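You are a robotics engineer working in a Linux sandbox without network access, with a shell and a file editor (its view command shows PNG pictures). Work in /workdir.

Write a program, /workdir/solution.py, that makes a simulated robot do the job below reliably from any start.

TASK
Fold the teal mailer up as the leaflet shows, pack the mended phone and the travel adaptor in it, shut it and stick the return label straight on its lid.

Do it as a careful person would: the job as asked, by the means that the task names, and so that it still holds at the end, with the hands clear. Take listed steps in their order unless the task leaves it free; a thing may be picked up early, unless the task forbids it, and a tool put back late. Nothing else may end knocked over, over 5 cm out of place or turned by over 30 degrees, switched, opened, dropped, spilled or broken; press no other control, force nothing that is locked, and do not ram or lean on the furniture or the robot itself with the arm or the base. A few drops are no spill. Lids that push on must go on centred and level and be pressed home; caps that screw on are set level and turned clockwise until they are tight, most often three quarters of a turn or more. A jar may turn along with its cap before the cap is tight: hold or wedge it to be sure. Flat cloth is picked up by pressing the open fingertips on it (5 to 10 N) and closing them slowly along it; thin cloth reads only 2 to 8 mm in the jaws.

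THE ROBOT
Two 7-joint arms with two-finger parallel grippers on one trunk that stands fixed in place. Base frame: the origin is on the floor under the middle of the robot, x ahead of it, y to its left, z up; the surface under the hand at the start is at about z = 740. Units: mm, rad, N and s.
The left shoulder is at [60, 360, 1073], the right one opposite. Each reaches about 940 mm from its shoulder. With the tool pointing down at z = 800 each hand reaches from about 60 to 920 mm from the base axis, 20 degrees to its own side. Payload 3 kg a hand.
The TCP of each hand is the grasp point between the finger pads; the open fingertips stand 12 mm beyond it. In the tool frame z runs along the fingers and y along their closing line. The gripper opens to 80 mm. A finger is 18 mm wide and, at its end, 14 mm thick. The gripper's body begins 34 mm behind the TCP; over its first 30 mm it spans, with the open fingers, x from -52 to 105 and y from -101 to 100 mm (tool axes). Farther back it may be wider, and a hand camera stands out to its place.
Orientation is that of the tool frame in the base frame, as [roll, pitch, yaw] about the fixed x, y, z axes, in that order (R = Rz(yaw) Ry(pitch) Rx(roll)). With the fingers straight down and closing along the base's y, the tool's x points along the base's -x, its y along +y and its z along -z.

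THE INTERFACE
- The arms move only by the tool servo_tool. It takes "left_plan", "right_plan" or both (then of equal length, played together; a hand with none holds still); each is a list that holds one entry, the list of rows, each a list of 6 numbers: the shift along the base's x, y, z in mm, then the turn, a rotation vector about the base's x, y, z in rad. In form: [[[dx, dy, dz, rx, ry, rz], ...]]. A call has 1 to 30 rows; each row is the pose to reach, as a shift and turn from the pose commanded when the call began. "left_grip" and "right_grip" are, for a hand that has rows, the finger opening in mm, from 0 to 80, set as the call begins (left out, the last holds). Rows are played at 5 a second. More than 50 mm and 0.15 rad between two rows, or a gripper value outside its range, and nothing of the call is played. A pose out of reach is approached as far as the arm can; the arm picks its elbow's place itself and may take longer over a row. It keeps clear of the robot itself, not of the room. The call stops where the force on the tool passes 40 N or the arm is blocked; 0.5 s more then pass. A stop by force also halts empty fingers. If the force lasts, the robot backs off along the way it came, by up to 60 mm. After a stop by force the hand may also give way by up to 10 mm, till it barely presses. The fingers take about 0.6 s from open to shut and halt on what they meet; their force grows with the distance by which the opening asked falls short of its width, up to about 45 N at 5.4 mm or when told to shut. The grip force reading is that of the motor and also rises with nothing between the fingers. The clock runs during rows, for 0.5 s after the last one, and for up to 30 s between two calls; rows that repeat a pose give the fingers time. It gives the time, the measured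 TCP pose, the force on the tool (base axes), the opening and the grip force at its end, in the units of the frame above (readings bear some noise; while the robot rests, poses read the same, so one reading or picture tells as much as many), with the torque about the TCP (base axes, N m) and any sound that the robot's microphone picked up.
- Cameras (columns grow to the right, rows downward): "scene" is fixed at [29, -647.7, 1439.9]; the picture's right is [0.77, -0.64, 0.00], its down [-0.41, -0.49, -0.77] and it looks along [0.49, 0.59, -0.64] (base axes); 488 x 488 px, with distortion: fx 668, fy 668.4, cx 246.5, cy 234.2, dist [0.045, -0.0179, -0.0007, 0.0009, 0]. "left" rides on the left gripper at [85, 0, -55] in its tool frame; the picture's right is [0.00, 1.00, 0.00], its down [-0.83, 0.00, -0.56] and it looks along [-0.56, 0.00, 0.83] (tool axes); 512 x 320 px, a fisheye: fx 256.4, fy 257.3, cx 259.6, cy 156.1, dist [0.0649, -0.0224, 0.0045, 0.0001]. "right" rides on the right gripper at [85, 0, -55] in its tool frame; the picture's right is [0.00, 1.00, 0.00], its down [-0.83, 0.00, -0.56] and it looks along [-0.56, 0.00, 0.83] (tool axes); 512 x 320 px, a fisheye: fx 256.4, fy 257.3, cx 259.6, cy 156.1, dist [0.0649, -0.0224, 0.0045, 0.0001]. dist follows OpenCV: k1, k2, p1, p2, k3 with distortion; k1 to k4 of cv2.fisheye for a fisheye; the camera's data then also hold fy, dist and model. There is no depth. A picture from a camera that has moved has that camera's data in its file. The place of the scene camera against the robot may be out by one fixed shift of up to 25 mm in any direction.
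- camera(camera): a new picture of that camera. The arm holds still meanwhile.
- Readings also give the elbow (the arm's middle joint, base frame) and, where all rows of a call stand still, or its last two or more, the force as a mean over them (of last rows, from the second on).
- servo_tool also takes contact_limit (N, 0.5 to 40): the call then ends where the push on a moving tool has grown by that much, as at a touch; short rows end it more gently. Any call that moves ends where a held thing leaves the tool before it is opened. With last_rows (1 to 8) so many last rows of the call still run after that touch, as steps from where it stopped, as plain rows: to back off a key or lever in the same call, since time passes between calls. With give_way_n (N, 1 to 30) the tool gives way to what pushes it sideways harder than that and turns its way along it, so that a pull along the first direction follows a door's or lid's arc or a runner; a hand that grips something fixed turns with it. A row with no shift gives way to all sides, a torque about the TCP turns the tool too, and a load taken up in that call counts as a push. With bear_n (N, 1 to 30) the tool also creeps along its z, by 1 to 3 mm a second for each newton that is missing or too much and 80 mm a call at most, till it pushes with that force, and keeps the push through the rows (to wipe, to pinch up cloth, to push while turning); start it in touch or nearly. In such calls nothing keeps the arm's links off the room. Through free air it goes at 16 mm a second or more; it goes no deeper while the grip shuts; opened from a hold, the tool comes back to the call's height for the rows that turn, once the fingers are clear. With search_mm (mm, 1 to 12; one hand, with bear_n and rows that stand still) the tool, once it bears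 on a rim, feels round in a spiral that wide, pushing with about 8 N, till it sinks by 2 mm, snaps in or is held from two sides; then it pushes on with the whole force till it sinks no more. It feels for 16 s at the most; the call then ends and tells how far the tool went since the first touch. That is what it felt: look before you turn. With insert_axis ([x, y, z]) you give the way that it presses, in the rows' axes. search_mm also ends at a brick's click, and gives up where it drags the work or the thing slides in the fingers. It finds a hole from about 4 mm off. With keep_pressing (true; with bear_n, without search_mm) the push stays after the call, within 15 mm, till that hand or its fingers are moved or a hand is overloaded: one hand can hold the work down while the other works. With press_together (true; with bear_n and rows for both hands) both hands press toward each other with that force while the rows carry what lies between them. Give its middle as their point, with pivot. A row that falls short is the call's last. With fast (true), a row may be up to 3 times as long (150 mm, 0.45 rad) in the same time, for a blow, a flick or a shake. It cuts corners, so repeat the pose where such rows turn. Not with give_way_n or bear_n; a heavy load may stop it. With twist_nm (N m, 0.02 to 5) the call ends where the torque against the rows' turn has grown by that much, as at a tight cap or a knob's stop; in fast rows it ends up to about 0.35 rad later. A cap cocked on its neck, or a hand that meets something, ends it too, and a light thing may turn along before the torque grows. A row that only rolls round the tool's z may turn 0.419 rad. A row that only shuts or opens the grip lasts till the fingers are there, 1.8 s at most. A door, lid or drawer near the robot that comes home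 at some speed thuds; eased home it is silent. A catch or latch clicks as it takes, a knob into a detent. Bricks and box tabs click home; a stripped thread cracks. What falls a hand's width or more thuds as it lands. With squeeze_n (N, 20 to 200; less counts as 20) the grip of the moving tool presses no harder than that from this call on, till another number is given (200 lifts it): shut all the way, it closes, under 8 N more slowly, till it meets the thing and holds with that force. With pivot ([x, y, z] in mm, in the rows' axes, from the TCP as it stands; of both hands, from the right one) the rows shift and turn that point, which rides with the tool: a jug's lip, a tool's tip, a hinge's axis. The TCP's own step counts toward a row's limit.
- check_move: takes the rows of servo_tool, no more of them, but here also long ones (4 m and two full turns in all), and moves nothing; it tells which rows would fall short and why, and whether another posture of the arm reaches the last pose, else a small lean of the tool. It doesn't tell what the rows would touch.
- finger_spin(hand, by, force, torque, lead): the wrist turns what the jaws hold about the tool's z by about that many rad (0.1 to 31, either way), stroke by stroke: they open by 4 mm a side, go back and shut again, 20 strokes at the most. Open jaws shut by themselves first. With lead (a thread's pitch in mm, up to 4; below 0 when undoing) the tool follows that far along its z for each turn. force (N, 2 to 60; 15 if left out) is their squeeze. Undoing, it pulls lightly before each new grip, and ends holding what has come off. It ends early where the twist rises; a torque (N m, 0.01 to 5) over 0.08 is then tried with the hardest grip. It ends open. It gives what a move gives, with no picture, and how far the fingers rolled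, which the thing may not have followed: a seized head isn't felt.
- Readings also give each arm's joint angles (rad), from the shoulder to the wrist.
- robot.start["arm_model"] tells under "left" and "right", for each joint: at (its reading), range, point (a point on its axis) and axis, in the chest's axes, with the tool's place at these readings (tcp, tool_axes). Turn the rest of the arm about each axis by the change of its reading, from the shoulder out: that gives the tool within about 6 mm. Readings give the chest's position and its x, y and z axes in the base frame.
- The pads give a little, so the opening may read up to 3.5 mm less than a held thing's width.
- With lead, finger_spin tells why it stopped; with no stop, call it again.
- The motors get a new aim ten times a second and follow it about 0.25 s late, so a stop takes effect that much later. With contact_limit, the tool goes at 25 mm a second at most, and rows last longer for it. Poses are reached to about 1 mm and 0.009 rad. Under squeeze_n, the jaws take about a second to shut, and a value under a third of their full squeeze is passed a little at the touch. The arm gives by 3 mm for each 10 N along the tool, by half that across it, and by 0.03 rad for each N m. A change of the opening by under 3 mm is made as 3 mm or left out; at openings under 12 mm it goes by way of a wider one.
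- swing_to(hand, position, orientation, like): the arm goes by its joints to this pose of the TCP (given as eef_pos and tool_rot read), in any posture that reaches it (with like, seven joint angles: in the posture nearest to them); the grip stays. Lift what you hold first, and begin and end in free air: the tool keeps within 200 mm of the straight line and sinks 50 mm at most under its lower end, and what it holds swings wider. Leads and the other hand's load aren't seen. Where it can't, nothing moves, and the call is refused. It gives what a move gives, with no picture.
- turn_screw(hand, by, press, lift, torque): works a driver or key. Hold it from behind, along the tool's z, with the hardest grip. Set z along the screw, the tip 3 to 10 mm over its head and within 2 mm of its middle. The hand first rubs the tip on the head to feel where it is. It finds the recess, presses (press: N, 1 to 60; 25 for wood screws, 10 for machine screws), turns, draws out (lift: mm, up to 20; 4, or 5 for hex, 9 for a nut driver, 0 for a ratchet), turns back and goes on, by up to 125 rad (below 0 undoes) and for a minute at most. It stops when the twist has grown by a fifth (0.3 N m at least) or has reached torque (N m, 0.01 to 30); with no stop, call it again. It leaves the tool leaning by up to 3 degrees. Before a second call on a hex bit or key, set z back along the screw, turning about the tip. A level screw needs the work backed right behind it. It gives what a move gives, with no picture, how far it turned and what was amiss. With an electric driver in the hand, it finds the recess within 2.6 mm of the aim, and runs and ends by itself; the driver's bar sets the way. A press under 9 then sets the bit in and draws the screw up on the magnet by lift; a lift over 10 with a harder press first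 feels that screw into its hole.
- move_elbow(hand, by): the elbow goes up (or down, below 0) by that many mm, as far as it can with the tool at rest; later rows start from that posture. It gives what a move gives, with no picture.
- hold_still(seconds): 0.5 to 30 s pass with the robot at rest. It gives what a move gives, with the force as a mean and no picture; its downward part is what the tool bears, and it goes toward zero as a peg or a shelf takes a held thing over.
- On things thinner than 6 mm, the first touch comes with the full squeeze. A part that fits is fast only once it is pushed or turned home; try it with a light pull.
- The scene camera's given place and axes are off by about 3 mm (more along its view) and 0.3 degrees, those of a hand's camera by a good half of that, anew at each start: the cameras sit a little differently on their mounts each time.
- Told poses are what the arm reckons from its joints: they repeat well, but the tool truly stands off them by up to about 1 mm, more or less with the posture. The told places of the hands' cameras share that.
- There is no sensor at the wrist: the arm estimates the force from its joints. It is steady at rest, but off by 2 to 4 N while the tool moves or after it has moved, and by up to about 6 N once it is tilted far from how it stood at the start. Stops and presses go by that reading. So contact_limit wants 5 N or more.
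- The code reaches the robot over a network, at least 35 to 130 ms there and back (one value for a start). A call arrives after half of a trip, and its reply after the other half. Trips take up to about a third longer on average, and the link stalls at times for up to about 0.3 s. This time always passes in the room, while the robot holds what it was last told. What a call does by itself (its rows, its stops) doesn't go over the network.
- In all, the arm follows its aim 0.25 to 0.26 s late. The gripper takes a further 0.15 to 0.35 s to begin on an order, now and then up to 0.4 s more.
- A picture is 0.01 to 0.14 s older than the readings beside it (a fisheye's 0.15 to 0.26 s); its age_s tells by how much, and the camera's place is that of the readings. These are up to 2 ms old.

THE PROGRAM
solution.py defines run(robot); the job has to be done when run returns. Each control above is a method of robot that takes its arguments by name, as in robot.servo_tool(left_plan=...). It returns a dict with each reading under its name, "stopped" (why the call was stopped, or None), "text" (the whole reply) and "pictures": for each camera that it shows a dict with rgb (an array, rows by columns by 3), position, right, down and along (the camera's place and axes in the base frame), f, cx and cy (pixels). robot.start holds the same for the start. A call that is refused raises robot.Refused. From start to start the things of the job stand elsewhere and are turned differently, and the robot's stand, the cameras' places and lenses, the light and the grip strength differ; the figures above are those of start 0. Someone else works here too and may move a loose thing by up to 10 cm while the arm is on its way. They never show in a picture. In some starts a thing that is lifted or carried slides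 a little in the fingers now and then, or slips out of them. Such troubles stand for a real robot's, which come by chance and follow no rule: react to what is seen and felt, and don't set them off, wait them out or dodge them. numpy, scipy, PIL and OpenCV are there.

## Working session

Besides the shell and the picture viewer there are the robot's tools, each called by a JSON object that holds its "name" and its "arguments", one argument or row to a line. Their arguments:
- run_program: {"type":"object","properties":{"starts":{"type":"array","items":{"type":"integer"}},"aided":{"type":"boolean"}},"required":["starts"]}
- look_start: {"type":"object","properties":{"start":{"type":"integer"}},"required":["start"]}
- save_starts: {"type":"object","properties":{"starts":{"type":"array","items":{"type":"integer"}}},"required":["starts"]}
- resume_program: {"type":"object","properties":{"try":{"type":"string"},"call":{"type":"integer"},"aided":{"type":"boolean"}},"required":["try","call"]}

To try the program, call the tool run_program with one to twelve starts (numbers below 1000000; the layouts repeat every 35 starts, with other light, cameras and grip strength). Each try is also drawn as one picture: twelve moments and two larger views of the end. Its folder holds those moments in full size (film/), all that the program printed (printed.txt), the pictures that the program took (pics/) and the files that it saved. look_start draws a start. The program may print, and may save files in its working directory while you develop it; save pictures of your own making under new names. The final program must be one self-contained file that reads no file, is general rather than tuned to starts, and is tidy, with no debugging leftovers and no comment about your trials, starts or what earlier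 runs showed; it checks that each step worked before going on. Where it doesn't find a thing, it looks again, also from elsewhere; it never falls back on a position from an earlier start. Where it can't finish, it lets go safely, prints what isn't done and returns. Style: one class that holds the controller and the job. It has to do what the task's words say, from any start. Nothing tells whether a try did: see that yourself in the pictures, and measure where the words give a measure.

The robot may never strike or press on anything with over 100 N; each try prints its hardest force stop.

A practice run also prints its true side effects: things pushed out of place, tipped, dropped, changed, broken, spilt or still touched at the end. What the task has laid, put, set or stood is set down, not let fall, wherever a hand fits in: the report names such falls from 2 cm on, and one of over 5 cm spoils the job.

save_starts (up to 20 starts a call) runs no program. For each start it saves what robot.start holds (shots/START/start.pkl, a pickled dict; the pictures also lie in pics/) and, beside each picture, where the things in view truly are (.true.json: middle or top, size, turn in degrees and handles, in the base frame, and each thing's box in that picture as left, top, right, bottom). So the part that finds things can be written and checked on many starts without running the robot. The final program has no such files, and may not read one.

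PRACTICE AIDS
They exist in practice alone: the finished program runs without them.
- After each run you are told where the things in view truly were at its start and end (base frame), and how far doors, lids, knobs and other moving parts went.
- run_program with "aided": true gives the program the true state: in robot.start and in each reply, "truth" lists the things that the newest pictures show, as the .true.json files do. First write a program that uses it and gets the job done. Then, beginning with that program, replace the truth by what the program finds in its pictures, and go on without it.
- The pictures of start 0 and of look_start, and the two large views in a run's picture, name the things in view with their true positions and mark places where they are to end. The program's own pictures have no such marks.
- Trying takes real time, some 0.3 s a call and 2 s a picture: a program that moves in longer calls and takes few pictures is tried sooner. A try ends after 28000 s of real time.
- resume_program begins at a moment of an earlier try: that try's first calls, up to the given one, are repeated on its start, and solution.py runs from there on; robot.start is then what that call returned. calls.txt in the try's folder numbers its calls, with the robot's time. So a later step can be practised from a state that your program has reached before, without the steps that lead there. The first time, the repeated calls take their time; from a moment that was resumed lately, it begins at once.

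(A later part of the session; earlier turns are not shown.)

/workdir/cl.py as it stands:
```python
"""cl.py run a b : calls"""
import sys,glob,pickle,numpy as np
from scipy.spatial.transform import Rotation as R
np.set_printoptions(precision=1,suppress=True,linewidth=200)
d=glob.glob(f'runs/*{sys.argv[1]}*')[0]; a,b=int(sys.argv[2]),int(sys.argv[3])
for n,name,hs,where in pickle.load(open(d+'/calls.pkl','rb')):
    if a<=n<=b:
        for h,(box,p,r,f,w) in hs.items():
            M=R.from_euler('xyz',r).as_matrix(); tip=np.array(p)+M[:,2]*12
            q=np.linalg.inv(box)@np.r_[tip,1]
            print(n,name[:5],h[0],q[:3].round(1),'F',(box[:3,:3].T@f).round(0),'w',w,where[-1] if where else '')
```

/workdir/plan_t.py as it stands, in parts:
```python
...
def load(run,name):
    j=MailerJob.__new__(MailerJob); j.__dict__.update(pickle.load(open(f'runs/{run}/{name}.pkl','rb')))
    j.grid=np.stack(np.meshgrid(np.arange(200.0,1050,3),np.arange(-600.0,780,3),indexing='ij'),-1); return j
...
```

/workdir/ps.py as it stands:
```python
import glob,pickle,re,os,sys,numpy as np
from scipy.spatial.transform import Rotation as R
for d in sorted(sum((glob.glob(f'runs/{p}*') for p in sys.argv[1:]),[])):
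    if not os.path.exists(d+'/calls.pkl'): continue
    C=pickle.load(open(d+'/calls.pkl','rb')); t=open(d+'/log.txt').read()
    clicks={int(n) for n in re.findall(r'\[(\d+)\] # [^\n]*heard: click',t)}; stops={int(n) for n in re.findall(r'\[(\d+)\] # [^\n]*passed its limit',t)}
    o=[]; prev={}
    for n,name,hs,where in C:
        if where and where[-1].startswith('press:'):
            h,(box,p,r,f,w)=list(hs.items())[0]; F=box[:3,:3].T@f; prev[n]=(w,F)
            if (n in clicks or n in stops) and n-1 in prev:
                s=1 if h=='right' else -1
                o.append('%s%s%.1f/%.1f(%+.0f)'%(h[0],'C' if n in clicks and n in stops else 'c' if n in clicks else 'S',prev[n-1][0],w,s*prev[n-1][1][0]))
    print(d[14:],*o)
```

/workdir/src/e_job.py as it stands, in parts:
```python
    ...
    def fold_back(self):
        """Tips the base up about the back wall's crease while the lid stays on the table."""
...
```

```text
truly, at the end (base frame, mm): teal mailer middle [535.0, 165.0, 741.0], turned -91.0 degrees; return label middle [533.0, 147.0, 804.0], turned -92.0 degrees; label feeder middle [525.0, -155.0, 777.0], turned -80.0 degrees; teal mailer left wall top middle [538.0, 250.0, 805.0], turned to 90.2 degrees (shut 90.0, open 0.0); teal mailer left outer wall middle [538.0, 253.0, 773.0], turned to 89.6 degrees (shut 90.0, open 0.0); teal mailer left lid wing middle [539.0, 241.0, 779.0], turned to 90.6 degrees (shut 90.0, open 0.0); teal mailer left inner wall middle [538.0, 246.0, 774.0], turned to 89.2 degrees (shut 90.0, open 0.0); teal mailer lid middle [536.0, 165.0, 802.0], turned to 91.5 degrees (shut 90.0, open 0.0); teal mailer back wall middle [586.0, 163.0, 773.0], turned to 91.2 degrees (shut 90.0, open 0.0); teal mailer front wall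 middle [484.0, 166.0, 773.0], turned to 89.2 degrees (shut 90.0, open 0.0); teal mailer tuck flap middle [487.0, 166.0, 772.0], turned to 88.1 degrees (shut 90.0, open 0.0); laptop disk middle [568.0, -475.0, 797.0], turned 0.0 degrees; teal mailer right wall top middle [533.0, 79.0, 805.0], turned to 89.7 degrees (shut 90.0, open 0.0); drive stand middle [568.0, -475.0, 754.0], turned 0.0 degrees; teal mailer right lid wing middle [535.0, 88.0, 779.0], turned to 90.1 degrees (shut 90.0, open 0.0); teal mailer right outer wall middle [533.0, 76.0, 773.0], turned to 89.6 degrees (shut 90.0, open 0.0)
truly, parts that move: teal mailer right front ear turns from 90 (shut) to 0 (open) degrees: -0 at the start, -0.2 to 138.8 on the way, 89.4 at the end; teal mailer front wall turns from 90 (shut) to 0 (open) degrees: 0 at the start, -0.5 to 124 on the way, 89.2 at the end; teal mailer left lid wing turns from 90 (shut) to 0 (open) degrees: 0 at the start, -14.4 to 172 on the way, 90.6 at the end; teal mailer right outer wall turns from 90 (shut) to 0 (open) degrees: -0 at the start, -1.7 to 90.4 on the way, 89.6 at the end; teal mailer right wall top turns from 90 (shut) to 0 (open) degrees: -0 at the start, -0 to 99 on the way, 89.7 at the end; teal mailer right inner wall turns from 90 (shut) to 0 (open) degrees: -0 at the start, -0 to 110.3 on the way, 89.7 at the end; teal mailer left back ear turns from 90 (shut) to 0 (open) degrees: 0 at the start, -0.5 to 144.9 on the way, 89.5 at the end; teal mailer left inner wall turns from 90 (shut) to 0 (open) degrees: -0 at the start, -0 to 110.8 on the way, 89.2 at the end
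The mailer is folded, packed, shut and labelled.

start 4219: the program ran to its end; ended at 295 s after 227 calls; force stops 0; side effects: none; picture: runs/158_start4219/film.png
truly, at the start (base frame, mm): teal mailer middle [651.0, 151.0, 741.0], turned 110.0 degrees; mended phone middle [659.0, 521.0, 748.0], turned 90.0 degrees; teal mailer inside top [647.0, 150.0, 743.0], turned 110.0 degrees; travel adaptor middle [448.0, 335.0, 751.0], turned -11.0 degrees; return label middle [540.0, -216.0, 815.0], turned -70.0 degrees; teal mailer right inner wall middle [588.0, 329.0, 741.0], turned to -0.0 degrees (shut 90.0, open 0.0); teal mailer right back ear middle [538.0, 225.0, 741.0], turned to 0.0 degrees (shut 90.0, open 0.0); teal mailer right lid wing middle [462.0, 191.0, 741.0], turned to 0.0 degrees (shut 90.0, open 0.0); teal mailer left lid wing middle [529.0, 2.0, 741.0], turned to 0.0 degrees (shut 90.0, open 0.0); teal mailer left back ear middle [610.0, 23.0, 741.0], turned to 0.0 degrees (shut 90.0, open 0.0); teal mailer right wall top middle [599.0, 297.0, 741.0], turned to -0.0 degrees (shut 90.0, open 0.0); label feeder middle [588.0, -198.0, 777.0], turned -70.0 degrees; teal mailer right outer wall middle [611.0, 265.0, 741.0], turned to -0.0 degrees (shut 90.0, open 0.0); teal mailer left wall top middle [703.0, 5.0, 741.0], turned to -0.0 degrees (shut 90.0, open 0.0); teal mailer left outer wall middle [691.0, 38.0, 741.0], turned to -0.0 degrees (shut 90.0, open 0.0); teal mailer left inner wall middle [714.0, -27.0, 741.0], turned to -0.0 degrees (shut 90.0, open 0.0)
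truly, at the end (base frame, mm): teal mailer middle [546.0, 105.0, 792.0], turned -59.0 degrees; mended phone middle [618.0, 543.0, 748.0], turned 90.0 degrees; teal mailer inside top [548.0, 106.0, 789.0], turned -59.0 degrees; travel adaptor middle [497.0, 540.0, 751.0], turned 90.0 degrees; return label middle [540.0, -216.0, 815.0], turned -70.0 degrees; teal mailer right front ear middle [604.0, 14.0, 871.0], turned to -0.1 degrees (shut 90.0, open 0.0); teal mailer front wall middle [549.0, 107.0, 872.0], turned to 33.1 degrees (shut 90.0, open 0.0); teal mailer right outer wall middle [607.0, 2.0, 792.0], turned to -0.6 degrees (shut 90.0, open 0.0); teal mailer right wall top middle [625.0, -28.0, 792.0], turned to -0.1 degrees (shut 90.0, open 0.0); teal mailer left front ear middle [494.0, 199.0, 871.0], turned to 1.1 degrees (shut 90.0, open 0.0); teal mailer right back ear middle [635.0, 33.0, 742.0], turned to 0.0 degrees (shut 90.0, open 0.0); teal mailer right inner wall middle [642.0, -58.0, 792.0], turned to -0.0 degrees (shut 90.0, open 0.0); teal mailer right lid wing middle [702.0, 81.0, 742.0], turned to 0.4 degrees (shut 90.0, open 0.0); teal mailer back wall middle [581.0, 126.0, 742.0], turned to 79.8 degrees (shut 90.0, open 0.0); teal mailer lid middle [651.0, 167.0, 742.0], turned to 0.5 degrees (shut 90.0, open 0.0); teal mailer left wall top middle [466.0, 238.0, 792.0], turned to 0.0 degrees (shut 90.0, open 0.0)
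truly, parts that move: teal mailer right inner wall turns from 90 (shut) to 0 (open) degrees: -0 at the start, -0.1 to -0 on the way, -0 at the end; teal mailer right back ear turns from 90 (shut) to 0 (open) degrees: 0 at the start, -0.1 to 1.3 on the way, 0 at the end; teal mailer right lid wing turns from 90 (shut) to 0 (open) degrees: 0 at the start, 0 to 0.4 on the way, 0.4 at the end; teal mailer left lid wing turns from 90 (shut) to 0 (open) degrees: 0 at the start, 0 to 2.9 on the way, 1.3 at the end; teal mailer left back ear turns from 90 (shut) to 0 (open) degrees: 0 at the start, 0 to 5.3 on the way, 1.3 at the end; teal mailer right wall top turns from 90 (shut) to 0 (open) degrees: -0 at the start, -0.1 to -0 on the way, -0.1 at the end; teal mailer right outer wall turns from 90 (shut) to 0 (open) degrees: -0 at the start, -1.8 to 0.6 on the way, -0.6 at the end; teal mailer left wall top turns from 90 (shut) to 0 (open) degrees: -0 at the start, -0 to -0 on the way, 0 at the end
Trouble while trying to fold the back wall: a pose is out of reach
Trouble while trying to fold the back wall: the mailer does not look as it should
Trouble while trying to fold the back wall: the mailer does not look as it should
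Not done: fold the back wall, turn in the left ears, turn in the right ears, lock the right wall, lock the left wall, open the lid wide, pack the phone, pack the adaptor, fold the left wing, fold the right wing, tuck the flap in, press the lid home, stick the label on

start 4222: the program ran to its end; ended at 1168 s after 767 calls; force stops 2, the hardest at 55 N; side effects: none; picture: runs/158_start4222/film.png
truly, at the start (base frame, mm): teal mailer middle [492.0, -27.0, 741.0], turned -78.0 degrees; mended phone middle [698.0, 176.0, 748.0], turned -167.0 degrees; teal mailer inside top [496.0, -26.0, 743.0], turned -78.0 degrees; travel adaptor middle [561.0, 293.0, 751.0], turned 45.0 degrees; return label middle [519.0, -379.0, 815.0], turned -78.0 degrees; teal mailer right inner wall middle [531.0, -212.0, 741.0], turned to -0.0 degrees (shut 90.0, open 0.0); teal mailer right wall top middle [524.0, -178.0, 741.0], turned to -0.0 degrees (shut 90.0, open 0.0); teal mailer right outer wall middle [517.0, -144.0, 741.0], turned to -0.0 degrees (shut 90.0, open 0.0); label feeder middle [569.0, -369.0, 777.0], turned -78.0 degrees; teal mailer right back ear middle [594.0, -115.0, 741.0], turned to 0.0 degrees (shut 90.0, open 0.0); teal mailer right front ear middle [435.0, -149.0, 741.0], turned to -0.0 degrees (shut 90.0, open 0.0); teal mailer right lid wing middle [674.0, -91.0, 741.0], turned to 0.0 degrees (shut 90.0, open 0.0); teal mailer back wall middle [574.0, -10.0, 741.0], turned to -0.0 degrees (shut 90.0, open 0.0); teal mailer front wall middle [411.0, -44.0, 741.0], turned to -0.0 degrees (shut 90.0, open 0.0); teal mailer left lid wing middle [633.0, 105.0, 741.0], turned to 0.0 degrees (shut 90.0, open 0.0); teal mailer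 left back ear middle [550.0, 95.0, 741.0], turned to 0.0 degrees (shut 90.0, open 0.0)
truly, at the end (base frame, mm): teal mailer middle [530.0, 73.0, 741.0], turned -91.0 degrees; return label middle [528.0, 54.0, 804.0], turned -91.0 degrees; label feeder middle [569.0, -369.0, 777.0], turned -78.0 degrees; teal mailer left wall top middle [531.0, 158.0, 804.0], turned to 90.7 degrees (shut 90.0, open 0.0); teal mailer left outer wall middle [531.0, 161.0, 773.0], turned to 89.6 degrees (shut 90.0, open 0.0); teal mailer left lid wing middle [532.0, 150.0, 779.0], turned to 89.7 degrees (shut 90.0, open 0.0); teal mailer left inner wall middle [531.0, 154.0, 774.0], turned to 88.7 degrees (shut 90.0, open 0.0); teal mailer right wall top middle [529.0, -13.0, 805.0], turned to 89.3 degrees (shut 90.0, open 0.0); teal mailer lid middle [530.0, 73.0, 802.0], turned to 91.5 degrees (shut 90.0, open 0.0); teal mailer right outer wall middle [529.0, -16.0, 773.0], turned to 89.6 degrees (shut 90.0, open 0.0); teal mailer right inner wall middle [529.0, -9.0, 774.0], turned to 90.0 degrees (shut 90.0, open 0.0); teal mailer right lid wing middle [531.0, -4.0, 779.0], turned to 90.5 degrees (shut 90.0, open 0.0); teal mailer back wall middle [581.0, 72.0, 773.0], turned to 91.2 degrees (shut 90.0, open 0.0); teal mailer tuck flap middle [481.0, 73.0, 772.0], turned to 88.1 degrees (shut 90.0, open 0.0); teal mailer front wall middle [478.0, 73.0, 773.0], turned to 89.2 degrees (shut 90.0, open 0.0); laptop disk middle [568.0, -625.0, 797.0], turned 0.0 degrees
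truly, parts that move: teal mailer right inner wall turns from 90 (shut) to 0 (open) degrees: -0 at the start, -0 to 111.3 on the way, 90 at the end; teal mailer right wall top turns from 90 (shut) to 0 (open) degrees: -0 at the start, -0 to 89.7 on the way, 89.3 at the end; teal mailer right outer wall turns from 90 (shut) to 0 (open) degrees: -0 at the start, -1.7 to 90.4 on the way, 89.6 at the end; teal mailer right back ear turns from 90 (shut) to 0 (open) degrees: 0 at the start, -1.3 to 144.9 on the way, 89.5 at the end; teal mailer right front ear turns from 90 (shut) to 0 (open) degrees: -0 at the start, -0.7 to 137.4 on the way, 89.4 at the end; teal mailer right lid wing turns from 90 (shut) to 0 (open) degrees: 0 at the start, -14.1 to 172 on the way, 90.5 at the end; teal mailer back wall turns from 90 (shut) to 0 (open) degrees: -0 at the start, -0 to 137.8 on the way, 91.2 at the end; teal mailer front wall turns from 90 (shut) to 0 (open) degrees: -0 at the start, -1.1 to 123.1 on the way, 89.2 at the end
The mailer is folded, packed, shut and labelled.

start 4223: the program ran to its end; ended at 1321 s after 809 calls; force stops 1, the hardest at 40 N; side effects: none; picture: runs/158_start4223/film.png
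truly, at the start (base frame, mm): teal mailer middle [603.0, 12.0, 741.0], turned -50.0 degrees; mended phone middle [787.0, 362.0, 748.0], turned -97.0 degrees; teal mailer inside top [606.0, 15.0, 743.0], turned -50.0 degrees; travel adaptor middle [543.0, 318.0, 751.0], turned -178.0 degrees; return label middle [753.0, -197.0, 815.0], turned -117.0 degrees; label feeder middle [799.0, -220.0, 777.0], turned -117.0 degrees; teal mailer right front ear middle [609.0, -123.0, 741.0], turned to -0.0 degrees (shut 90.0, open 0.0); teal mailer right inner wall middle [724.0, -133.0, 741.0], turned to -0.0 degrees (shut 90.0, open 0.0); teal mailer right wall top middle [702.0, -107.0, 741.0], turned to -0.0 degrees (shut 90.0, open 0.0); teal mailer right outer wall middle [680.0, -80.0, 741.0], turned to -0.0 degrees (shut 90.0, open 0.0); teal mailer left inner wall middle [481.0, 156.0, 741.0], turned to -0.0 degrees (shut 90.0, open 0.0); teal mailer left wall top middle [503.0, 131.0, 741.0], turned to -0.0 degrees (shut 90.0, open 0.0); teal mailer front wall middle [539.0, -41.0, 741.0], turned to 0.0 degrees (shut 90.0, open 0.0); laptop disk middle [618.0, -525.0, 797.0], turned 0.0 degrees; teal mailer right back ear middle [734.0, -18.0, 741.0], turned to 0.0 degrees (shut 90.0, open 0.0); teal mailer left back ear middle [596.0, 147.0, 741.0], turned to 0.0 degrees (shut 90.0, open 0.0)
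truly, at the end (base frame, mm): teal mailer middle [527.0, 116.0, 741.0], turned -91.0 degrees; return label middle [527.0, 97.0, 804.0], turned -91.0 degrees; teal mailer left wall top middle [529.0, 201.0, 805.0], turned to 89.7 degrees (shut 90.0, open 0.0); teal mailer left outer wall middle [529.0, 205.0, 773.0], turned to 89.6 degrees (shut 90.0, open 0.0); teal mailer left lid wing middle [530.0, 193.0, 779.0], turned to 90.4 degrees (shut 90.0, open 0.0); teal mailer left inner wall middle [529.0, 197.0, 774.0], turned to 89.6 degrees (shut 90.0, open 0.0); teal mailer lid middle [527.0, 116.0, 802.0], turned to 91.5 degrees (shut 90.0, open 0.0); teal mailer back wall middle [578.0, 115.0, 773.0], turned to 91.2 degrees (shut 90.0, open 0.0); teal mailer tuck flap middle [478.0, 117.0, 772.0], turned to 88.1 degrees (shut 90.0, open 0.0); teal mailer front wall middle [475.0, 117.0, 773.0], turned to 89.2 degrees (shut 90.0, open 0.0); teal mailer right wall top middle [525.0, 31.0, 805.0], turned to 90.2 degrees (shut 90.0, open 0.0); label feeder middle [799.0, -220.0, 777.0], turned -117.0 degrees; teal mailer right outer wall middle [525.0, 27.0, 773.0], turned to 89.6 degrees (shut 90.0, open 0.0); teal mailer right inner wall middle [525.0, 35.0, 774.0], turned to 89.2 degrees (shut 90.0, open 0.0); teal mailer right lid wing middle [527.0, 40.0, 779.0], turned to 91.9 degrees (shut 90.0, open 0.0); laptop disk middle [618.0, -525.0, 797.0], turned 0.0 degrees
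truly, parts that move: teal mailer right front ear turns from 90 (shut) to 0 (open) degrees: -0 at the start, -0.1 to 136.1 on the way, 89.4 at the end; teal mailer right inner wall turns from 90 (shut) to 0 (open) degrees: -0 at the start, -0 to 110.7 on the way, 89.2 at the end; teal mailer right wall top turns from 90 (shut) to 0 (open) degrees: -0 at the start, -0 to 99.1 on the way, 90.2 at the end; teal mailer right outer wall turns from 90 (shut) to 0 (open) degrees: -0 at the start, -1.7 to 90.4 on the way, 89.6 at the end; teal mailer left inner wall turns from 90 (shut) to 0 (open) degrees: -0 at the start, -0 to 111.3 on the way, 89.6 at the end; teal mailer left wall top turns from 90 (shut) to 0 (open) degrees: -0 at the start, -0 to 99.5 on the way, 89.7 at the end; teal mailer front wall turns from 90 (shut) to 0 (open) degrees: 0 at the start, 0 to 123.8 on the way, 89.2 at the end; teal mailer right back ear turns from 90 (shut) to 0 (open) degrees: 0 at the start, -0.2 to 141.9 on the way, 89.5 at the end
The mailer is folded, packed, shut and labelled.

start 4228: the program ran to its end; ended at 1199 s after 793 calls; force stops 2, the hardest at 57 N; side effects: none; picture: runs/158_start4228/film.png
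truly, at the start (base frame, mm): teal mailer middle [587.0, 8.0, 741.0], turned -19.0 degrees; mended phone middle [800.0, 267.0, 748.0], turned 174.0 degrees; teal mailer inside top [588.0, 12.0, 743.0], turned -19.0 degrees; travel adaptor middle [445.0, 183.0, 751.0], turned 131.0 degrees; return label middle [537.0, -401.0, 815.0], turned -51.0 degrees; label feeder middle [577.0, -368.0, 777.0], turned -51.0 degrees; teal mailer left lid wing middle [546.0, 196.0, 741.0], turned to 0.0 degrees (shut 90.0, open 0.0); teal mailer left back ear middle [512.0, 121.0, 741.0], turned to 0.0 degrees (shut 90.0, open 0.0); teal mailer tuck flap middle [666.0, 237.0, 741.0], turned to -0.0 degrees (shut 90.0, open 0.0); teal mailer lid middle [641.0, 164.0, 741.0], turned to -0.0 degrees (shut 90.0, open 0.0); teal mailer right front ear middle [662.0, -104.0, 741.0], turned to -0.0 degrees (shut 90.0, open 0.0); teal mailer front wall middle [560.0, -70.0, 741.0], turned to 0.0 degrees (shut 90.0, open 0.0); teal mailer back wall middle [614.0, 87.0, 741.0], turned to -0.0 degrees (shut 90.0, open 0.0); teal mailer left wall top middle [440.0, 59.0, 741.0], turned to -0.0 degrees (shut 90.0, open 0.0); teal mailer left inner wall middle [408.0, 70.0, 741.0], turned to -0.0 degrees (shut 90.0, open 0.0); teal mailer left outer wall middle [473.0, 48.0, 741.0], turned to -0.0 degrees (shut 90.0, open 0.0)
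truly, at the end (base frame, mm): teal mailer middle [531.0, 74.0, 741.0], turned -91.0 degrees; return label middle [529.0, 55.0, 804.0], turned -90.0 degrees; label feeder middle [576.0, -369.0, 777.0], turned -50.0 degrees; teal mailer left wall top middle [533.0, 159.0, 805.0], turned to 89.7 degrees (shut 90.0, open 0.0); teal mailer left outer wall middle [533.0, 163.0, 773.0], turned to 89.6 degrees (shut 90.0, open 0.0); teal mailer left lid wing middle [534.0, 151.0, 779.0], turned to 90.2 degrees (shut 90.0, open 0.0); teal mailer left inner wall middle [533.0, 156.0, 774.0], turned to 89.6 degrees (shut 90.0, open 0.0); teal mailer left front ear middle [504.0, 160.0, 772.0], turned to 89.4 degrees (shut 90.0, open 0.0); teal mailer right wall top middle [528.0, -11.0, 805.0], turned to 89.7 degrees (shut 90.0, open 0.0); teal mailer lid middle [531.0, 74.0, 802.0], turned to 91.5 degrees (shut 90.0, open 0.0); teal mailer right outer wall middle [528.0, -14.0, 773.0], turned to 89.6 degrees (shut 90.0, open 0.0); teal mailer right inner wall middle [529.0, -7.0, 774.0], turned to 89.6 degrees (shut 90.0, open 0.0); teal mailer right lid wing middle [530.0, -3.0, 779.0], turned to 90.4 degrees (shut 90.0, open 0.0); teal mailer back wall middle [581.0, 73.0, 773.0], turned to 91.2 degrees (shut 90.0, open 0.0); teal mailer front wall middle [479.0, 76.0, 773.0], turned to 89.2 degrees (shut 90.0, open 0.0); teal mailer tuck flap middle [482.0, 75.0, 772.0], turned to 88.1 degrees (shut 90.0, open 0.0)
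truly, parts that move: teal mailer left lid wing turns from 90 (shut) to 0 (open) degrees: 0 at the start, -13.5 to 172 on the way, 90.2 at the end; teal mailer left back ear turns from 90 (shut) to 0 (open) degrees: 0 at the start, -0.2 to 144.5 on the way, 89.5 at the end; teal mailer tuck flap turns from 90 (shut) to 0 (open) degrees: -0 at the start, -0 to 122.9 on the way, 88.1 at the end; teal mailer lid turns from 90 (shut) to 0 (open) degrees: -0 at the start, -65.8 to 91.5 on the way, 91.5 at the end; teal mailer right front ear turns from 90 (shut) to 0 (open) degrees: -0 at the start, -0.2 to 138 on the way, 89.5 at the end; teal mailer front wall turns from 90 (shut) to 0 (open) degrees: 0 at the start, -1.3 to 123.2 on the way, 89.2 at the end; teal mailer back wall turns from 90 (shut) to 0 (open) degrees: -0 at the start, -0.2 to 137.8 on the way, 91.2 at the end; teal mailer left wall top turns from 90 (shut) to 0 (open) degrees: -0 at the start, -0 to 99.4 on the way, 89.7 at the end
Trouble while trying to pack the phone: a pose is out of reach
The mailer is folded, packed, shut and labelled.

start 4230: the program ran to its end; ended at 1272 s after 842 calls; force stops 5, the hardest at 56 N; side effects: none; picture: runs/158_start4230/film.png
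truly, at the start (base frame, mm): teal mailer middle [484.0, -84.0, 741.0], turned -33.0 degrees; mended phone middle [456.0, 350.0, 748.0], turned -126.0 degrees; teal mailer inside top [486.0, -80.0, 743.0], turned -33.0 degrees; travel adaptor middle [666.0, 200.0, 751.0], turned -78.0 degrees; return label middle [649.0, -348.0, 815.0], turned -104.0 degrees; teal mailer left lid wing middle [489.0, 109.0, 741.0], turned to 0.0 degrees (shut 90.0, open 0.0); teal mailer right front ear middle [530.0, -211.0, 741.0], turned to -0.0 degrees (shut 90.0, open 0.0); teal mailer tuck flap middle [615.0, 120.0, 741.0], turned to -0.0 degrees (shut 90.0, open 0.0); teal mailer right wall top middle [614.0, -168.0, 741.0], turned to -0.0 degrees (shut 90.0, open 0.0); teal mailer right outer wall middle [584.0, -149.0, 741.0], turned to -0.0 degrees (shut 90.0, open 0.0); teal mailer right inner wall middle [642.0, -186.0, 741.0], turned to -0.0 degrees (shut 90.0, open 0.0); label feeder middle [699.0, -360.0, 777.0], turned -104.0 degrees; teal mailer front wall middle [439.0, -153.0, 741.0], turned to 0.0 degrees (shut 90.0, open 0.0); teal mailer lid middle [573.0, 54.0, 741.0], turned to -0.0 degrees (shut 90.0, open 0.0); teal mailer left back ear middle [438.0, 43.0, 741.0], turned to 0.0 degrees (shut 90.0, open 0.0); teal mailer right back ear middle [618.0, -74.0, 741.0], turned to 0.0 degrees (shut 90.0, open 0.0)
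truly, at the end (base frame, mm): teal mailer middle [529.0, 73.0, 741.0], turned -92.0 degrees; return label middle [528.0, 56.0, 804.0], turned -91.0 degrees; teal mailer left wall top middle [531.0, 159.0, 804.0], turned to 91.2 degrees (shut 90.0, open 0.0); teal mailer left outer wall middle [531.0, 162.0, 773.0], turned to 89.6 degrees (shut 90.0, open 0.0); teal mailer left lid wing middle [533.0, 150.0, 779.0], turned to 91.0 degrees (shut 90.0, open 0.0); teal mailer left inner wall middle [531.0, 155.0, 774.0], turned to 88.1 degrees (shut 90.0, open 0.0); label feeder middle [698.0, -359.0, 777.0], turned -103.0 degrees; teal mailer right wall top middle [526.0, -12.0, 805.0], turned to 89.5 degrees (shut 90.0, open 0.0); teal mailer lid middle [529.0, 73.0, 802.0], turned to 91.5 degrees (shut 90.0, open 0.0); teal mailer right outer wall middle [526.0, -15.0, 773.0], turned to 89.6 degrees (shut 90.0, open 0.0); teal mailer right inner wall middle [527.0, -8.0, 774.0], turned to 89.9 degrees (shut 90.0, open 0.0); teal mailer right lid wing middle [528.0, -4.0, 779.0], turned to 89.8 degrees (shut 90.0, open 0.0); teal mailer back wall middle [580.0, 72.0, 773.0], turned to 91.2 degrees (shut 90.0, open 0.0); teal mailer front wall middle [477.0, 75.0, 773.0], turned to 89.2 degrees (shut 90.0, open 0.0); teal mailer tuck flap middle [480.0, 75.0, 772.0], turned to 88.1 degrees (shut 90.0, open 0.0); mailer leaflet middle [916.0, -141.0, 873.0], turned -95.0 degrees
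truly, parts that move: teal mailer left lid wing turns from 90 (shut) to 0 (open) degrees: 0 at the start, -14.1 to 172 on the way, 91 at the end; teal mailer right front ear turns from 90 (shut) to 0 (open) degrees: -0 at the start, -0.2 to 136.4 on the way, 89.4 at the end; teal mailer tuck flap turns from 90 (shut) to 0 (open) degrees: -0 at the start, -0 to 124.3 on the way, 88.1 at the end; teal mailer right wall top turns from 90 (shut) to 0 (open) degrees: -0 at the start, -0 to 90.1 on the way, 89.5 at the end; teal mailer right outer wall turns from 90 (shut) to 0 (open) degrees: -0 at the start, -1.4 to 90.2 on the way, 89.6 at the end; teal mailer right inner wall turns from 90 (shut) to 0 (open) degrees: -0 at the start, -0.1 to 111.6 on the way, 89.9 at the end; teal mailer front wall turns from 90 (shut) to 0 (open) degrees: 0 at the start, -0.1 to 123.5 on the way, 89.2 at the end; teal mailer lid turns from 90 (shut) to 0 (open) degrees: -0 at the start, -67.6 to 91.5 on the way, 91.5 at the end
Trouble while trying to lock the left wall: stopped in row 6 (right hand): the force on the tool passed its limit at 56 N (the readings are from after the stop); the commanded pose is now the measured one
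The mailer is folded, packed, shut and labelled.

start 4234: the program ran to its end; ended at 1113 s after 733 calls; force stops 1, the hardest at 54 N; side effects: none; picture: runs/158_start4234/film.png
truly, at the start (base frame, mm): teal mailer middle [553.0, 53.0, 741.0], turned -116.0 degrees; mended phone middle [717.0, 467.0, 748.0], turned 159.0 degrees; teal mailer inside top [557.0, 51.0, 743.0], turned -116.0 degrees; travel adaptor middle [838.0, 291.0, 751.0], turned 175.0 degrees; return label middle [775.0, -127.0, 815.0], turned -128.0 degrees; teal mailer left front ear middle [527.0, 186.0, 741.0], turned to -0.0 degrees (shut 90.0, open 0.0); teal mailer left inner wall middle [636.0, 223.0, 741.0], turned to -0.0 degrees (shut 90.0, open 0.0); teal mailer left wall top middle [621.0, 192.0, 741.0], turned to -0.0 degrees (shut 90.0, open 0.0); teal mailer left outer wall middle [606.0, 161.0, 741.0], turned to -0.0 degrees (shut 90.0, open 0.0); teal mailer right front ear middle [433.0, -8.0, 741.0], turned to -0.0 degrees (shut 90.0, open 0.0); teal mailer right wall top middle [485.0, -86.0, 741.0], turned to -0.0 degrees (shut 90.0, open 0.0); teal mailer right inner wall middle [470.0, -117.0, 741.0], turned to -0.0 degrees (shut 90.0, open 0.0); teal mailer right outer wall middle [500.0, -55.0, 741.0], turned to -0.0 degrees (shut 90.0, open 0.0); teal mailer front wall middle [479.0, 89.0, 741.0], turned to 0.0 degrees (shut 90.0, open 0.0); teal mailer right back ear middle [579.0, -79.0, 741.0], turned to 0.0 degrees (shut 90.0, open 0.0); teal mailer left back ear middle [673.0, 114.0, 741.0], turned to 0.0 degrees (shut 90.0, open 0.0)
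truly, at the end (base frame, mm): teal mailer middle [532.0, 192.0, 741.0], turned -92.0 degrees; return label middle [528.0, 172.0, 804.0], turned -92.0 degrees; teal mailer left wall top middle [535.0, 277.0, 805.0], turned to 89.7 degrees (shut 90.0, open 0.0); teal mailer left outer wall middle [535.0, 281.0, 773.0], turned to 89.6 degrees (shut 90.0, open 0.0); teal mailer left lid wing middle [536.0, 268.0, 779.0], turned to 91.3 degrees (shut 90.0, open 0.0); teal mailer left inner wall middle [535.0, 273.0, 774.0], turned to 89.7 degrees (shut 90.0, open 0.0); teal mailer lid middle [533.0, 192.0, 802.0], turned to 91.5 degrees (shut 90.0, open 0.0); teal mailer back wall middle [583.0, 191.0, 773.0], turned to 91.2 degrees (shut 90.0, open 0.0); teal mailer front wall middle [480.0, 194.0, 773.0], turned to 89.2 degrees (shut 90.0, open 0.0); teal mailer tuck flap middle [483.0, 193.0, 772.0], turned to 88.1 degrees (shut 90.0, open 0.0); teal mailer right wall top middle [530.0, 107.0, 805.0], turned to 89.3 degrees (shut 90.0, open 0.0); teal mailer right lid wing middle [532.0, 115.0, 779.0], turned to 90.3 degrees (shut 90.0, open 0.0); label feeder middle [816.0, -158.0, 777.0], turned -128.0 degrees; teal mailer right inner wall middle [530.0, 111.0, 774.0], turned to 90.1 degrees (shut 90.0, open 0.0); teal mailer right outer wall middle [530.0, 104.0, 773.0], turned to 89.6 degrees (shut 90.0, open 0.0); laptop disk middle [618.0, -525.0, 797.0], turned 0.0 degrees
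truly, parts that move: teal mailer left front ear turns from 90 (shut) to 0 (open) degrees: -0 at the start, -1.5 to 148.5 on the way, 89.4 at the end; teal mailer left inner wall turns from 90 (shut) to 0 (open) degrees: -0 at the start, -0 to 109.6 on the way, 89.7 at the end; teal mailer left wall top turns from 90 (shut) to 0 (open) degrees: -0 at the start, -0 to 99.4 on the way, 89.7 at the end; teal mailer left outer wall turns from 90 (shut) to 0 (open) degrees: -0 at the start, -0 to 90.4 on the way, 89.6 at the end; teal mailer right front ear turns from 90 (shut) to 0 (open) degrees: -0 at the start, -0 to 139.4 on the way, 89.4 at the end; teal mailer right wall top turns from 90 (shut) to 0 (open) degrees: -0 at the start, -0.1 to 89.7 on the way, 89.3 at the end; teal mailer right inner wall turns from 90 (shut) to 0 (open) degrees: -0 at the start, -0.1 to 110.7 on the way, 90.1 at the end; teal mailer right outer wall turns from 90 (shut) to 0 (open) degrees: -0 at the start, -0.3 to 90.4 on the way, 89.6 at the end
The mailer is folded, packed, shut and labelled.
```

```bash
cd /workdir && for r in 4201 4219 4203 4228 4230; do echo "=== $r"; grep -B7 -A3 -m1 TROUBLE runs/158_start$r/log.txt | cut -c1-420; done
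```

```text
=== 4201
[513] measure True 0.83 [0.83, 0.83] (0.9 1.5 0.1) -> (0.3 1.0 0.0)
[519] adaptor 0.80 (0.9 -0.2 -1.4) [542. 132.]
[519] == left_wing 834 2217
[536] measure True 0.91 [0.7, 0.87, 0.63] (0.3 1.0 0.0) -> (0.6 1.0 -0.1) lid=-19/-21 left wing=101/103
[553] == right_wing 898 2438
[570] measure True 0.90 [0.9, 0.9] (0.6 1.0 -0.1) -> (1.0 1.1 -0.1) lid=-20/-21
[577] # ['stopped in row 3 (left hand): the force on the tool passed its limit at 40 N (the readings are from after the stop); the commanded pose is now the measured one']
[577] TROUBLE stopped in row 3 (left hand): the force on the tool passed its limit at 40 N (the readings are from after the stop); the commanded pose is now the measured one ['right_wing:1617', 'hold_front:1175', 'move:298']
[581] state F=91.2 b=90.1 l=-21.6 lbe=89.4 lw=91.3 lo=89.6 lt=90.7 li=88.6 ro=89.6 rt=89.5 ri=89.8 (1.0 1.1 -0.1) l[-35.5 -51.7  41.9] F2 w2 r[349.    8.4 227.9] F2 w0
[581] recover
[594] # ['heard: thud']
=== 4219
[104] blank 0.76 (0.6 -3.5 -0.2) (array([509.7, 222.7]), -150)
[113] measure True 0.95 [] (0.6 -3.5 -0.2) -> (0.0 -0.8 -0.3)
[125] blank 0.95 (-0.4 -0.4 -0.3) (array([477.6, 133.4]), -90)
[137] # ['stopped in row 2 (right hand): the held thing left the tool; the commanded pose is now the measured one']
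[160] measure True 0.98 [0.81, 0.81] (-1.2 0.6 -0.3) -> (-0.3 -0.1 -0.0) front=56/56
[160] == fold_back 206 341
[190] # ['right hand out of reach, approached as far as the arm can: row 1 (row 1: the arm is stretched; short by 14.0 mm and 0.052 rad)'] [-0.43, -0.08, 0.41, 2.41, 0.04, 0.81, -0.04] [0.36, 1.56, 0.69, 0.23, 0.04, 1.91, -0.84]
[190] TROUBLE a pose is out of reach ['fold_back:1306', 'move:298', 'go:286']
[194] state F=3.3 b=135.3 (-3.7 -89.9 -1.0) l[-233.2   85.   227.5] F1 w0 r[ 60.3 154.2  96.5] F3 w3
[194] recover
[199] measure False 0.45 [0.45] (-3.7 -89.9 -1.0) -> (-3.7 -89.9 -1.0) front=90/3 back=1/135 lid=0/0 flap=-0/0 left front ear=1/1 right front ear=0/0 right back ear=0/0 right wing=-1/0 right outer=1/-2 right top=0/-0 right inner=0/-0
=== 4203
[559] # ['left hand out of reach, approached as far as the arm can: row 2 (row 2: the arm would meet the other arm; short by 22.0 mm and 0.0 rad)'] [-1.05, 0.56, 1.76, 2.41, -0.69, 0.98, 1.13] [-0.41, 1.01, 1.01, 2.14, -1.23, 0.55, -0.16]
[563] cannot follow left hand would fall short: row 2, 3, 4, 5 (row 2: the arm would meet the other arm; short by 107.0 mm and 0.0 rad; another posture of the arm reaches the last pose) pick:902
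[565] cannot follow left hand would fall short: row 2, 3, 4, 5 (row 2: the arm would meet the other arm; short by 105.0 mm and 0.0 rad; another posture of the arm reaches the last pose) pick:902
[567] # ['left hand out of reach, approached as far as the arm can: row 2 (row 2: the arm would meet the other arm; short by 23.0 mm and 0.0 rad)'] [-1.12, 0.43, 1.82, 2.42, -0.54, 0.91, 1.02] [-0.41, 1.01, 1.01, 2.14, -1.23, 0.55, -0.16]
[569] # ['left hand out of reach, approached as far as the arm can: row 2 (row 2: the arm would meet the other arm; short by 21.0 mm and 0.0 rad)'] [-1.12, 0.43, 1.81, 2.42, -0.54, 0.91, 1.03] [-0.47, 1.1, 1.08, 2.14, -1.33, 0.63, -0.13]
[571] # ['left hand out of reach, approached as far as the arm can: row 2 (row 2: the arm would meet the other arm; short by 23.0 mm and 0.0 rad)'] [-1.05, 0.57, 1.77, 2.41, -0.69, 0.98, 1.13] [-0.47, 1.1, 1.08, 2.14, -1.33, 0.63, -0.13]
[573] # ['left hand out of reach, approached as far as the arm can: row 2 (row 2: the arm would meet the other arm; short by 25.0 mm and 0.0 rad)'] [-1.05, 0.57, 1.77, 2.41, -0.69, 0.99, 1.13] [-0.49, 1.14, 1.1, 2.13, -1.37, 0.67, -0.12]
[573] TROUBLE a pose is out of reach ['pack_adaptor:1562', 'pack:1543', 'carry_thing:932']
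[577] state F=90.2 b=89.4 l=-43.6 lfe=89.4 lbe=89.4 lo=89.6 lt=91.2 li=88.2 ro=89.6 rt=89.8 (1.1 2.1 0.2) l[  11.1 -106.8  229.7] F1 w80 r[ 51.8 -53.3  39.4] F2 w3
[577] recover
[584] measure True 0.84 [] (1.1 2.1 0.2) -> (-0.1 1.6 0.2) front=91/90 back=88/89 lid=-44/-44 left front ear=90/89 left wing=5/-0 left outer=90/90 left top=90/91 left inner=90/88 right back ear=90/89 right wing=1/-2 right outer=91/90 right top=90/90 right inner=90/90
=== 4228
[410] == open_lid 665 1702
[424] measure True 0.80 [0.56, 0.56] (0.6 1.3 -0.0) -> (0.3 1.1 -0.1)
[424] == pack_phone 685 1770
[431] phone 0.88 (0.4 0.3 0.1) [807.9 437.5]
[433] phone 0.62 (0.0 1.0 -0.0) [808.6 438.7]
[437] sits well phone True (0.0, 0.0, 0.05)
[438] # ['left hand out of reach, approached as far as the arm can: row 10 (row 10: joint 2, 7 at its end (1 is at the shoulder); short by 10.0 mm and 0.122 rad)'] [1.04, 1.72, -1.6, 1.65, 1.55, 1.57, 2.07] [-0.36, 0.96, 0.96, 2.15, -1.17, 0.49, -0.18]
[439] TROUBLE a pose is out of reach ['pack_phone:1559', 'pack:1543', 'carry_thing:935']
[443] state F=90.0 b=89.3 l=-45.1 lbe=89.4 lo=89.6 lt=90.7 li=88.6 ro=89.6 rt=90.1 (0.3 1.1 -0.1) l[-288.6  179.    80. ] F4 w57 r[ 53.4 -52.6  38.6] F1 w3
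[443] recover
[444] # ['left hand out of reach, approached as far as the arm can: row 2 (row 2: joint 2, 7 at its end (1 is at the shoulder); short by 10.0 mm and 0.017 rad)'] [1.04, 1.74, -1.5, 1.64, 1.57, 1.47, 2.08] [-0.36, 0.96, 0.96, 2.15, -1.17, 0.49, -0.18]
=== 4230
[347] # ['stopped in row 6 (right hand): the force on the tool passed its limit at 42 N (the readings are from after the stop); the commanded pose is now the measured one']
[360] # ['stopped in row 2 (right hand): the force on the tool passed its limit at 54 N (the readings are from after the stop); the commanded pose is now the measured one']
[366] # ['heard: click']
[383] measure True 0.96 [] (0.6 -2.6 -0.3) -> (-1.9 0.6 -0.1) right outer=89/90 right inner=90/89
[383] == raise_left 592 1350
[409] # ['stopped in row 7 (right hand): the held thing left the tool; the commanded pose is now the measured one']
[412] # ['stopped in row 6 (right hand): the force on the tool passed its limit at 56 N (the readings are from after the stop); the commanded pose is now the measured one']
[412] TROUBLE stopped in row 6 (right hand): the force on the tool passed its limit at 56 N (the readings are from after the stop); the commanded pose is now the measured one ['raise_left:1518', 'raise_side:1382', 'go:281']
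[416] state F=89.3 lfe=86.5 rfe=89.4 rbe=89.4 ro=89.5 rt=89.9 ri=89.4 (-15.0 -10.7 -5.0) l[-190.6  -27.    40.7] F2 w0 r[ 53.8 -44.   67.2] F6 w0
[416] recover
[431] measure False 0.94 [0.94] (-17.7 -34.3 -6.0) -> (1.1 1.1 -0.1) front=90/90 back=89/89 lid=-1/-0 flap=1/0 left front ear=82/86 left back ear=83/85 left wing=-1/-2 left outer=0/0 left top=1/1 left inner=0/1 right wing=-3/-4
```

```bash
cd /workdir && python3 cl.py 158_start4201 571 596 | cut -c1-110; echo; sed -n '/\[594\]/,+3p' runs/158_start4201/log.txt | cut -c1-200; echo; python3 cl.py 158_start4219 165 191 | grep " r " | cut -c1-110; grep -E "^(18[6-9]|190) " runs/158_start4219/calls.txt; grep -E "edge|posture|cannot" runs/158_start4219/log.txt | cut -c1-200; echo; python3 cl.py 158_start4230 384 413 | grep " r " | cut -c1-110
```

```text
572 servo l [-116.7   14.8  278.6] F [ 0.  2. -1.] w 79.7 rise:320
573 swing l [-34.6 -51.7 278.8] F [ 2.  1. -2.] w 79.7 swing:408
575 servo l [-35.  -50.8  91.4] F [ 1.  0. -1.] w 38.5 reach:450
576 servo l [-35.5 -51.3  37.6] F [2. 0. 0.] w 38.5 hold_front:1173
577 servo l [-35.5 -51.7  41.9] F [ 2. -1.  1.] w 2.5 hold_front:1175
582 servo r [349.    8.3 227.9] F [-0. -1. -1.] w 50.4 clear_hand:1875
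584 servo r [349.2   8.5 278.7] F [-0. -1. -0.] w 50.4 rise:320
585 servo l [-35.  -51.3  42.3] F [2. 0. 0.] w 49.9 clear_hand:1875
586 servo l [-35.1 -52.1 101.9] F [ 0. -0. -4.] w 49.9 withdraw:310
588 servo l [-34.8 -51.6 277.4] F [-0.  0. -3.] w 49.9 rise:320
589 swing r [349.    8.5 278.6] F [ 0. -1. -0.] w 50.4 swing:408
591 servo r [349.2   8.2 227.6] F [ 1. -1. -0.] w 50.4 reach:450
592 swing l [-117.1   15.8  277.8] F [ 2.  1. -4.] w 49.9 swing:408
594 servo l [-116.4   14.1  228.1] F [ 0.  1. -1.] w 79.9 reach:450

[594] # ['heard: thud']
[595] measure False 0.05 [0.05] (95.6 -47.1 -6.1) -> (95.6 -47.1 -6.1) front=90/89 back=89/89 left front ear=90/89 left back ear=90/89 left wing=90/91 left outer=89/90 left top=90/91 left inner=90/89 
[601] measure False 0.13 [0.13] (95.6 -47.1 -6.1) -> (95.6 -47.1 -6.1) front=90/89 back=89/89 left front ear=90/89 left back ear=90/89 left wing=90/91 left outer=89/90 left top=90/91 left inner=90/89 
[607] measure False 0.06 [0.06] (95.6 -47.1 -6.1) -> (95.6 -47.1 -6.1) front=90/89 back=89/89 lid=-20/-22 left front ear=90/89 left back ear=90/89 left wing=90/91 left outer=89/90 left top=90/91 left 

165 servo r [ 59.2 -52.9  39.2] F [-0. -1.  8.] w 3.0 hold_front:1175
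166 servo r [ 60.  -53.4  39. ] F [-0.  0.  0.] w 3.0 hold_front:1180
167 servo r [ 60.  -53.3  39.7] F [-0.  1.  2.] w 6.8 hold_front:1181
168 servo r [ 60.1 -52.8  36.9] F [0. 0. 5.] w 7.0 hold_front:1182
169 servo r [ 60.  -53.   36.7] F [0. 0. 5.] w 7.0 hold_front:1183
170 servo r [ 60.2 -53.9  38.9] F [-0. -0.  0.] w 3.0 hold_front:1180
171 servo r [ 60.  -53.9  38.8] F [-0.  0.  0.] w 6.2 hold_front:1181
172 servo r [ 59.9 -53.4  36. ] F [-0.  0.  3.] w 6.5 hold_front:1182
173 servo r [ 60.1 -53.3  36.1] F [0. 0. 4.] w 3.0 hold_front:1183
174 servo r [  59.  -152.6   36.3] F [-1.  1.  0.] w 3.0 fold_back:1295
180 servo r [ 60.4  99.3 132.8] F [ 1. -2.  5.] w 3.0 fold_back:1298
188 servo r [ 60.9 182.1  94.5] F [-1.  1.  6.] w 3.0 fold_back:1302
190 servo r [ 60.3 154.2  96.5] F [-0.  2.  2.] w 3.0 fold_back:1306
186 249.2 s check_move
187 250.0 s servo_tool
188 253.3 s servo_tool
189 262.8 s hold_still
190 263.6 s servo_tool
[21] edge 398 end 595

385 servo r [119.8  12.  278.6] F [2. 2. 2.] w 80.0 rise:320
386 swing r [ 54.6 -50.6 278.8] F [1. 0. 1.] w 80.0 swing:408
388 servo r [ 54.6 -52.2  89.5] F [-1. -1.  2.] w 37.6 reach:450
389 servo r [ 54.5 -52.6  35.2] F [ 1. -1. -1.] w 37.6 hold_front:1173
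390 servo r [ 54.3 -52.4  39.2] F [ 1. -1. -0.] w 2.9 hold_front:1175
391 servo r [116.4 -56.1  39.2] F [-0.  0.  0.] w 2.9 drag:1234
409 servo r [ 54.1 -37.  100.5] F [ 1. -2. -1.] w 0.0 raise_side:1380
410 servo r [ 55.1 -36.2 101.6] F [ 0. -2. -1.] w 0.0 raise_side:1380
412 servo r [ 53.8 -44.   67.2] F [1. 0. 6.] w 0.0 raise_side:1382
```

```bash
cd /workdir && grep -h "stretched" runs/15[08]_*/log.txt | grep -v cannot | cut -c1-230; python3 - <<'E'
import glob,pickle
for d in sorted(glob.glob('runs/158_*')):
    try:
        s=pickle.load(open(d+'/fold_back.pkl','rb')); print(d[-4:],round(s['edge']),round(s['left_line']),end=' | ')
    except Exception as e: pass
E
echo; python3 ps.py 158 | cut -c1-200
```

```text
[151] # ['right hand out of reach, approached as far as the arm can: row 8 (row 8: the arm is stretched; short by 4.0 mm and 0.017 rad)'] [1.29, -0.3, -1.33, 2.4, -0.39, 0.86, 0.22] [0.18, 1.57, 1.27, 0.61, -0.53, 1.7, -0.68]
[201] # ['right hand out of reach, approached as far as the arm can: row 9 (row 9: the arm is stretched; short by 11.0 mm and 0.07 rad)'] [-1.78, 0.41, 1.75, 2.39, -0.52, 0.9, 0.33] [0.22, 1.55, 1.16, 0.52, -0.41, 1.74, -0.73]
[188] # ['right hand out of reach, approached as far as the arm can: row 9 (row 9: the arm is stretched; short by 11.0 mm and 0.07 rad)'] [-1.78, 0.4, 1.75, 2.39, -0.52, 0.9, 0.32] [0.26, 1.57, 1.19, 0.43, -0.45, 1.78, -0.74]
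[190] # ['right hand out of reach, approached as far as the arm can: row 1 (row 1: the arm is stretched; short by 14.0 mm and 0.052 rad)'] [-0.43, -0.08, 0.41, 2.41, 0.04, 0.81, -0.04] [0.36, 1.56, 0.69, 0.23, 0.04, 1.91, -0.84]
[227] # ['right hand out of reach, approached as far as the arm can: row 2 (row 2: the arm is stretched; short by 16.0 mm and 0.0 rad)'] [0.27, -0.31, 0.09, 2.59, -0.13, 0.91, -1.13] [0.25, 1.38, 0.7, 0.5, 0.05, 1.85, -0.81]
[144] # ['right hand out of reach, approached as far as the arm can: row 8 (row 8: the arm is stretched; short by 8.0 mm and 0.052 rad)'] [-1.8, 0.4, 1.74, 2.38, -0.52, 0.9, 0.3] [0.28, 1.45, 0.89, 0.58, -0.16, 1.64, -0.76]
4201 447 102 | 4203 399 80 | 4208 398 81 | 4210 398 80 | 4214 398 80 | 4217 398 170 | 4219 398 133 | 4222 398 80 | 4223 447 126 | 4228 398 80 | 4230 348 80 | 4234 447 197 | 
4201
4203
4208
4210
4214
4217
4219
4222
4223
4228
4230
4234
```

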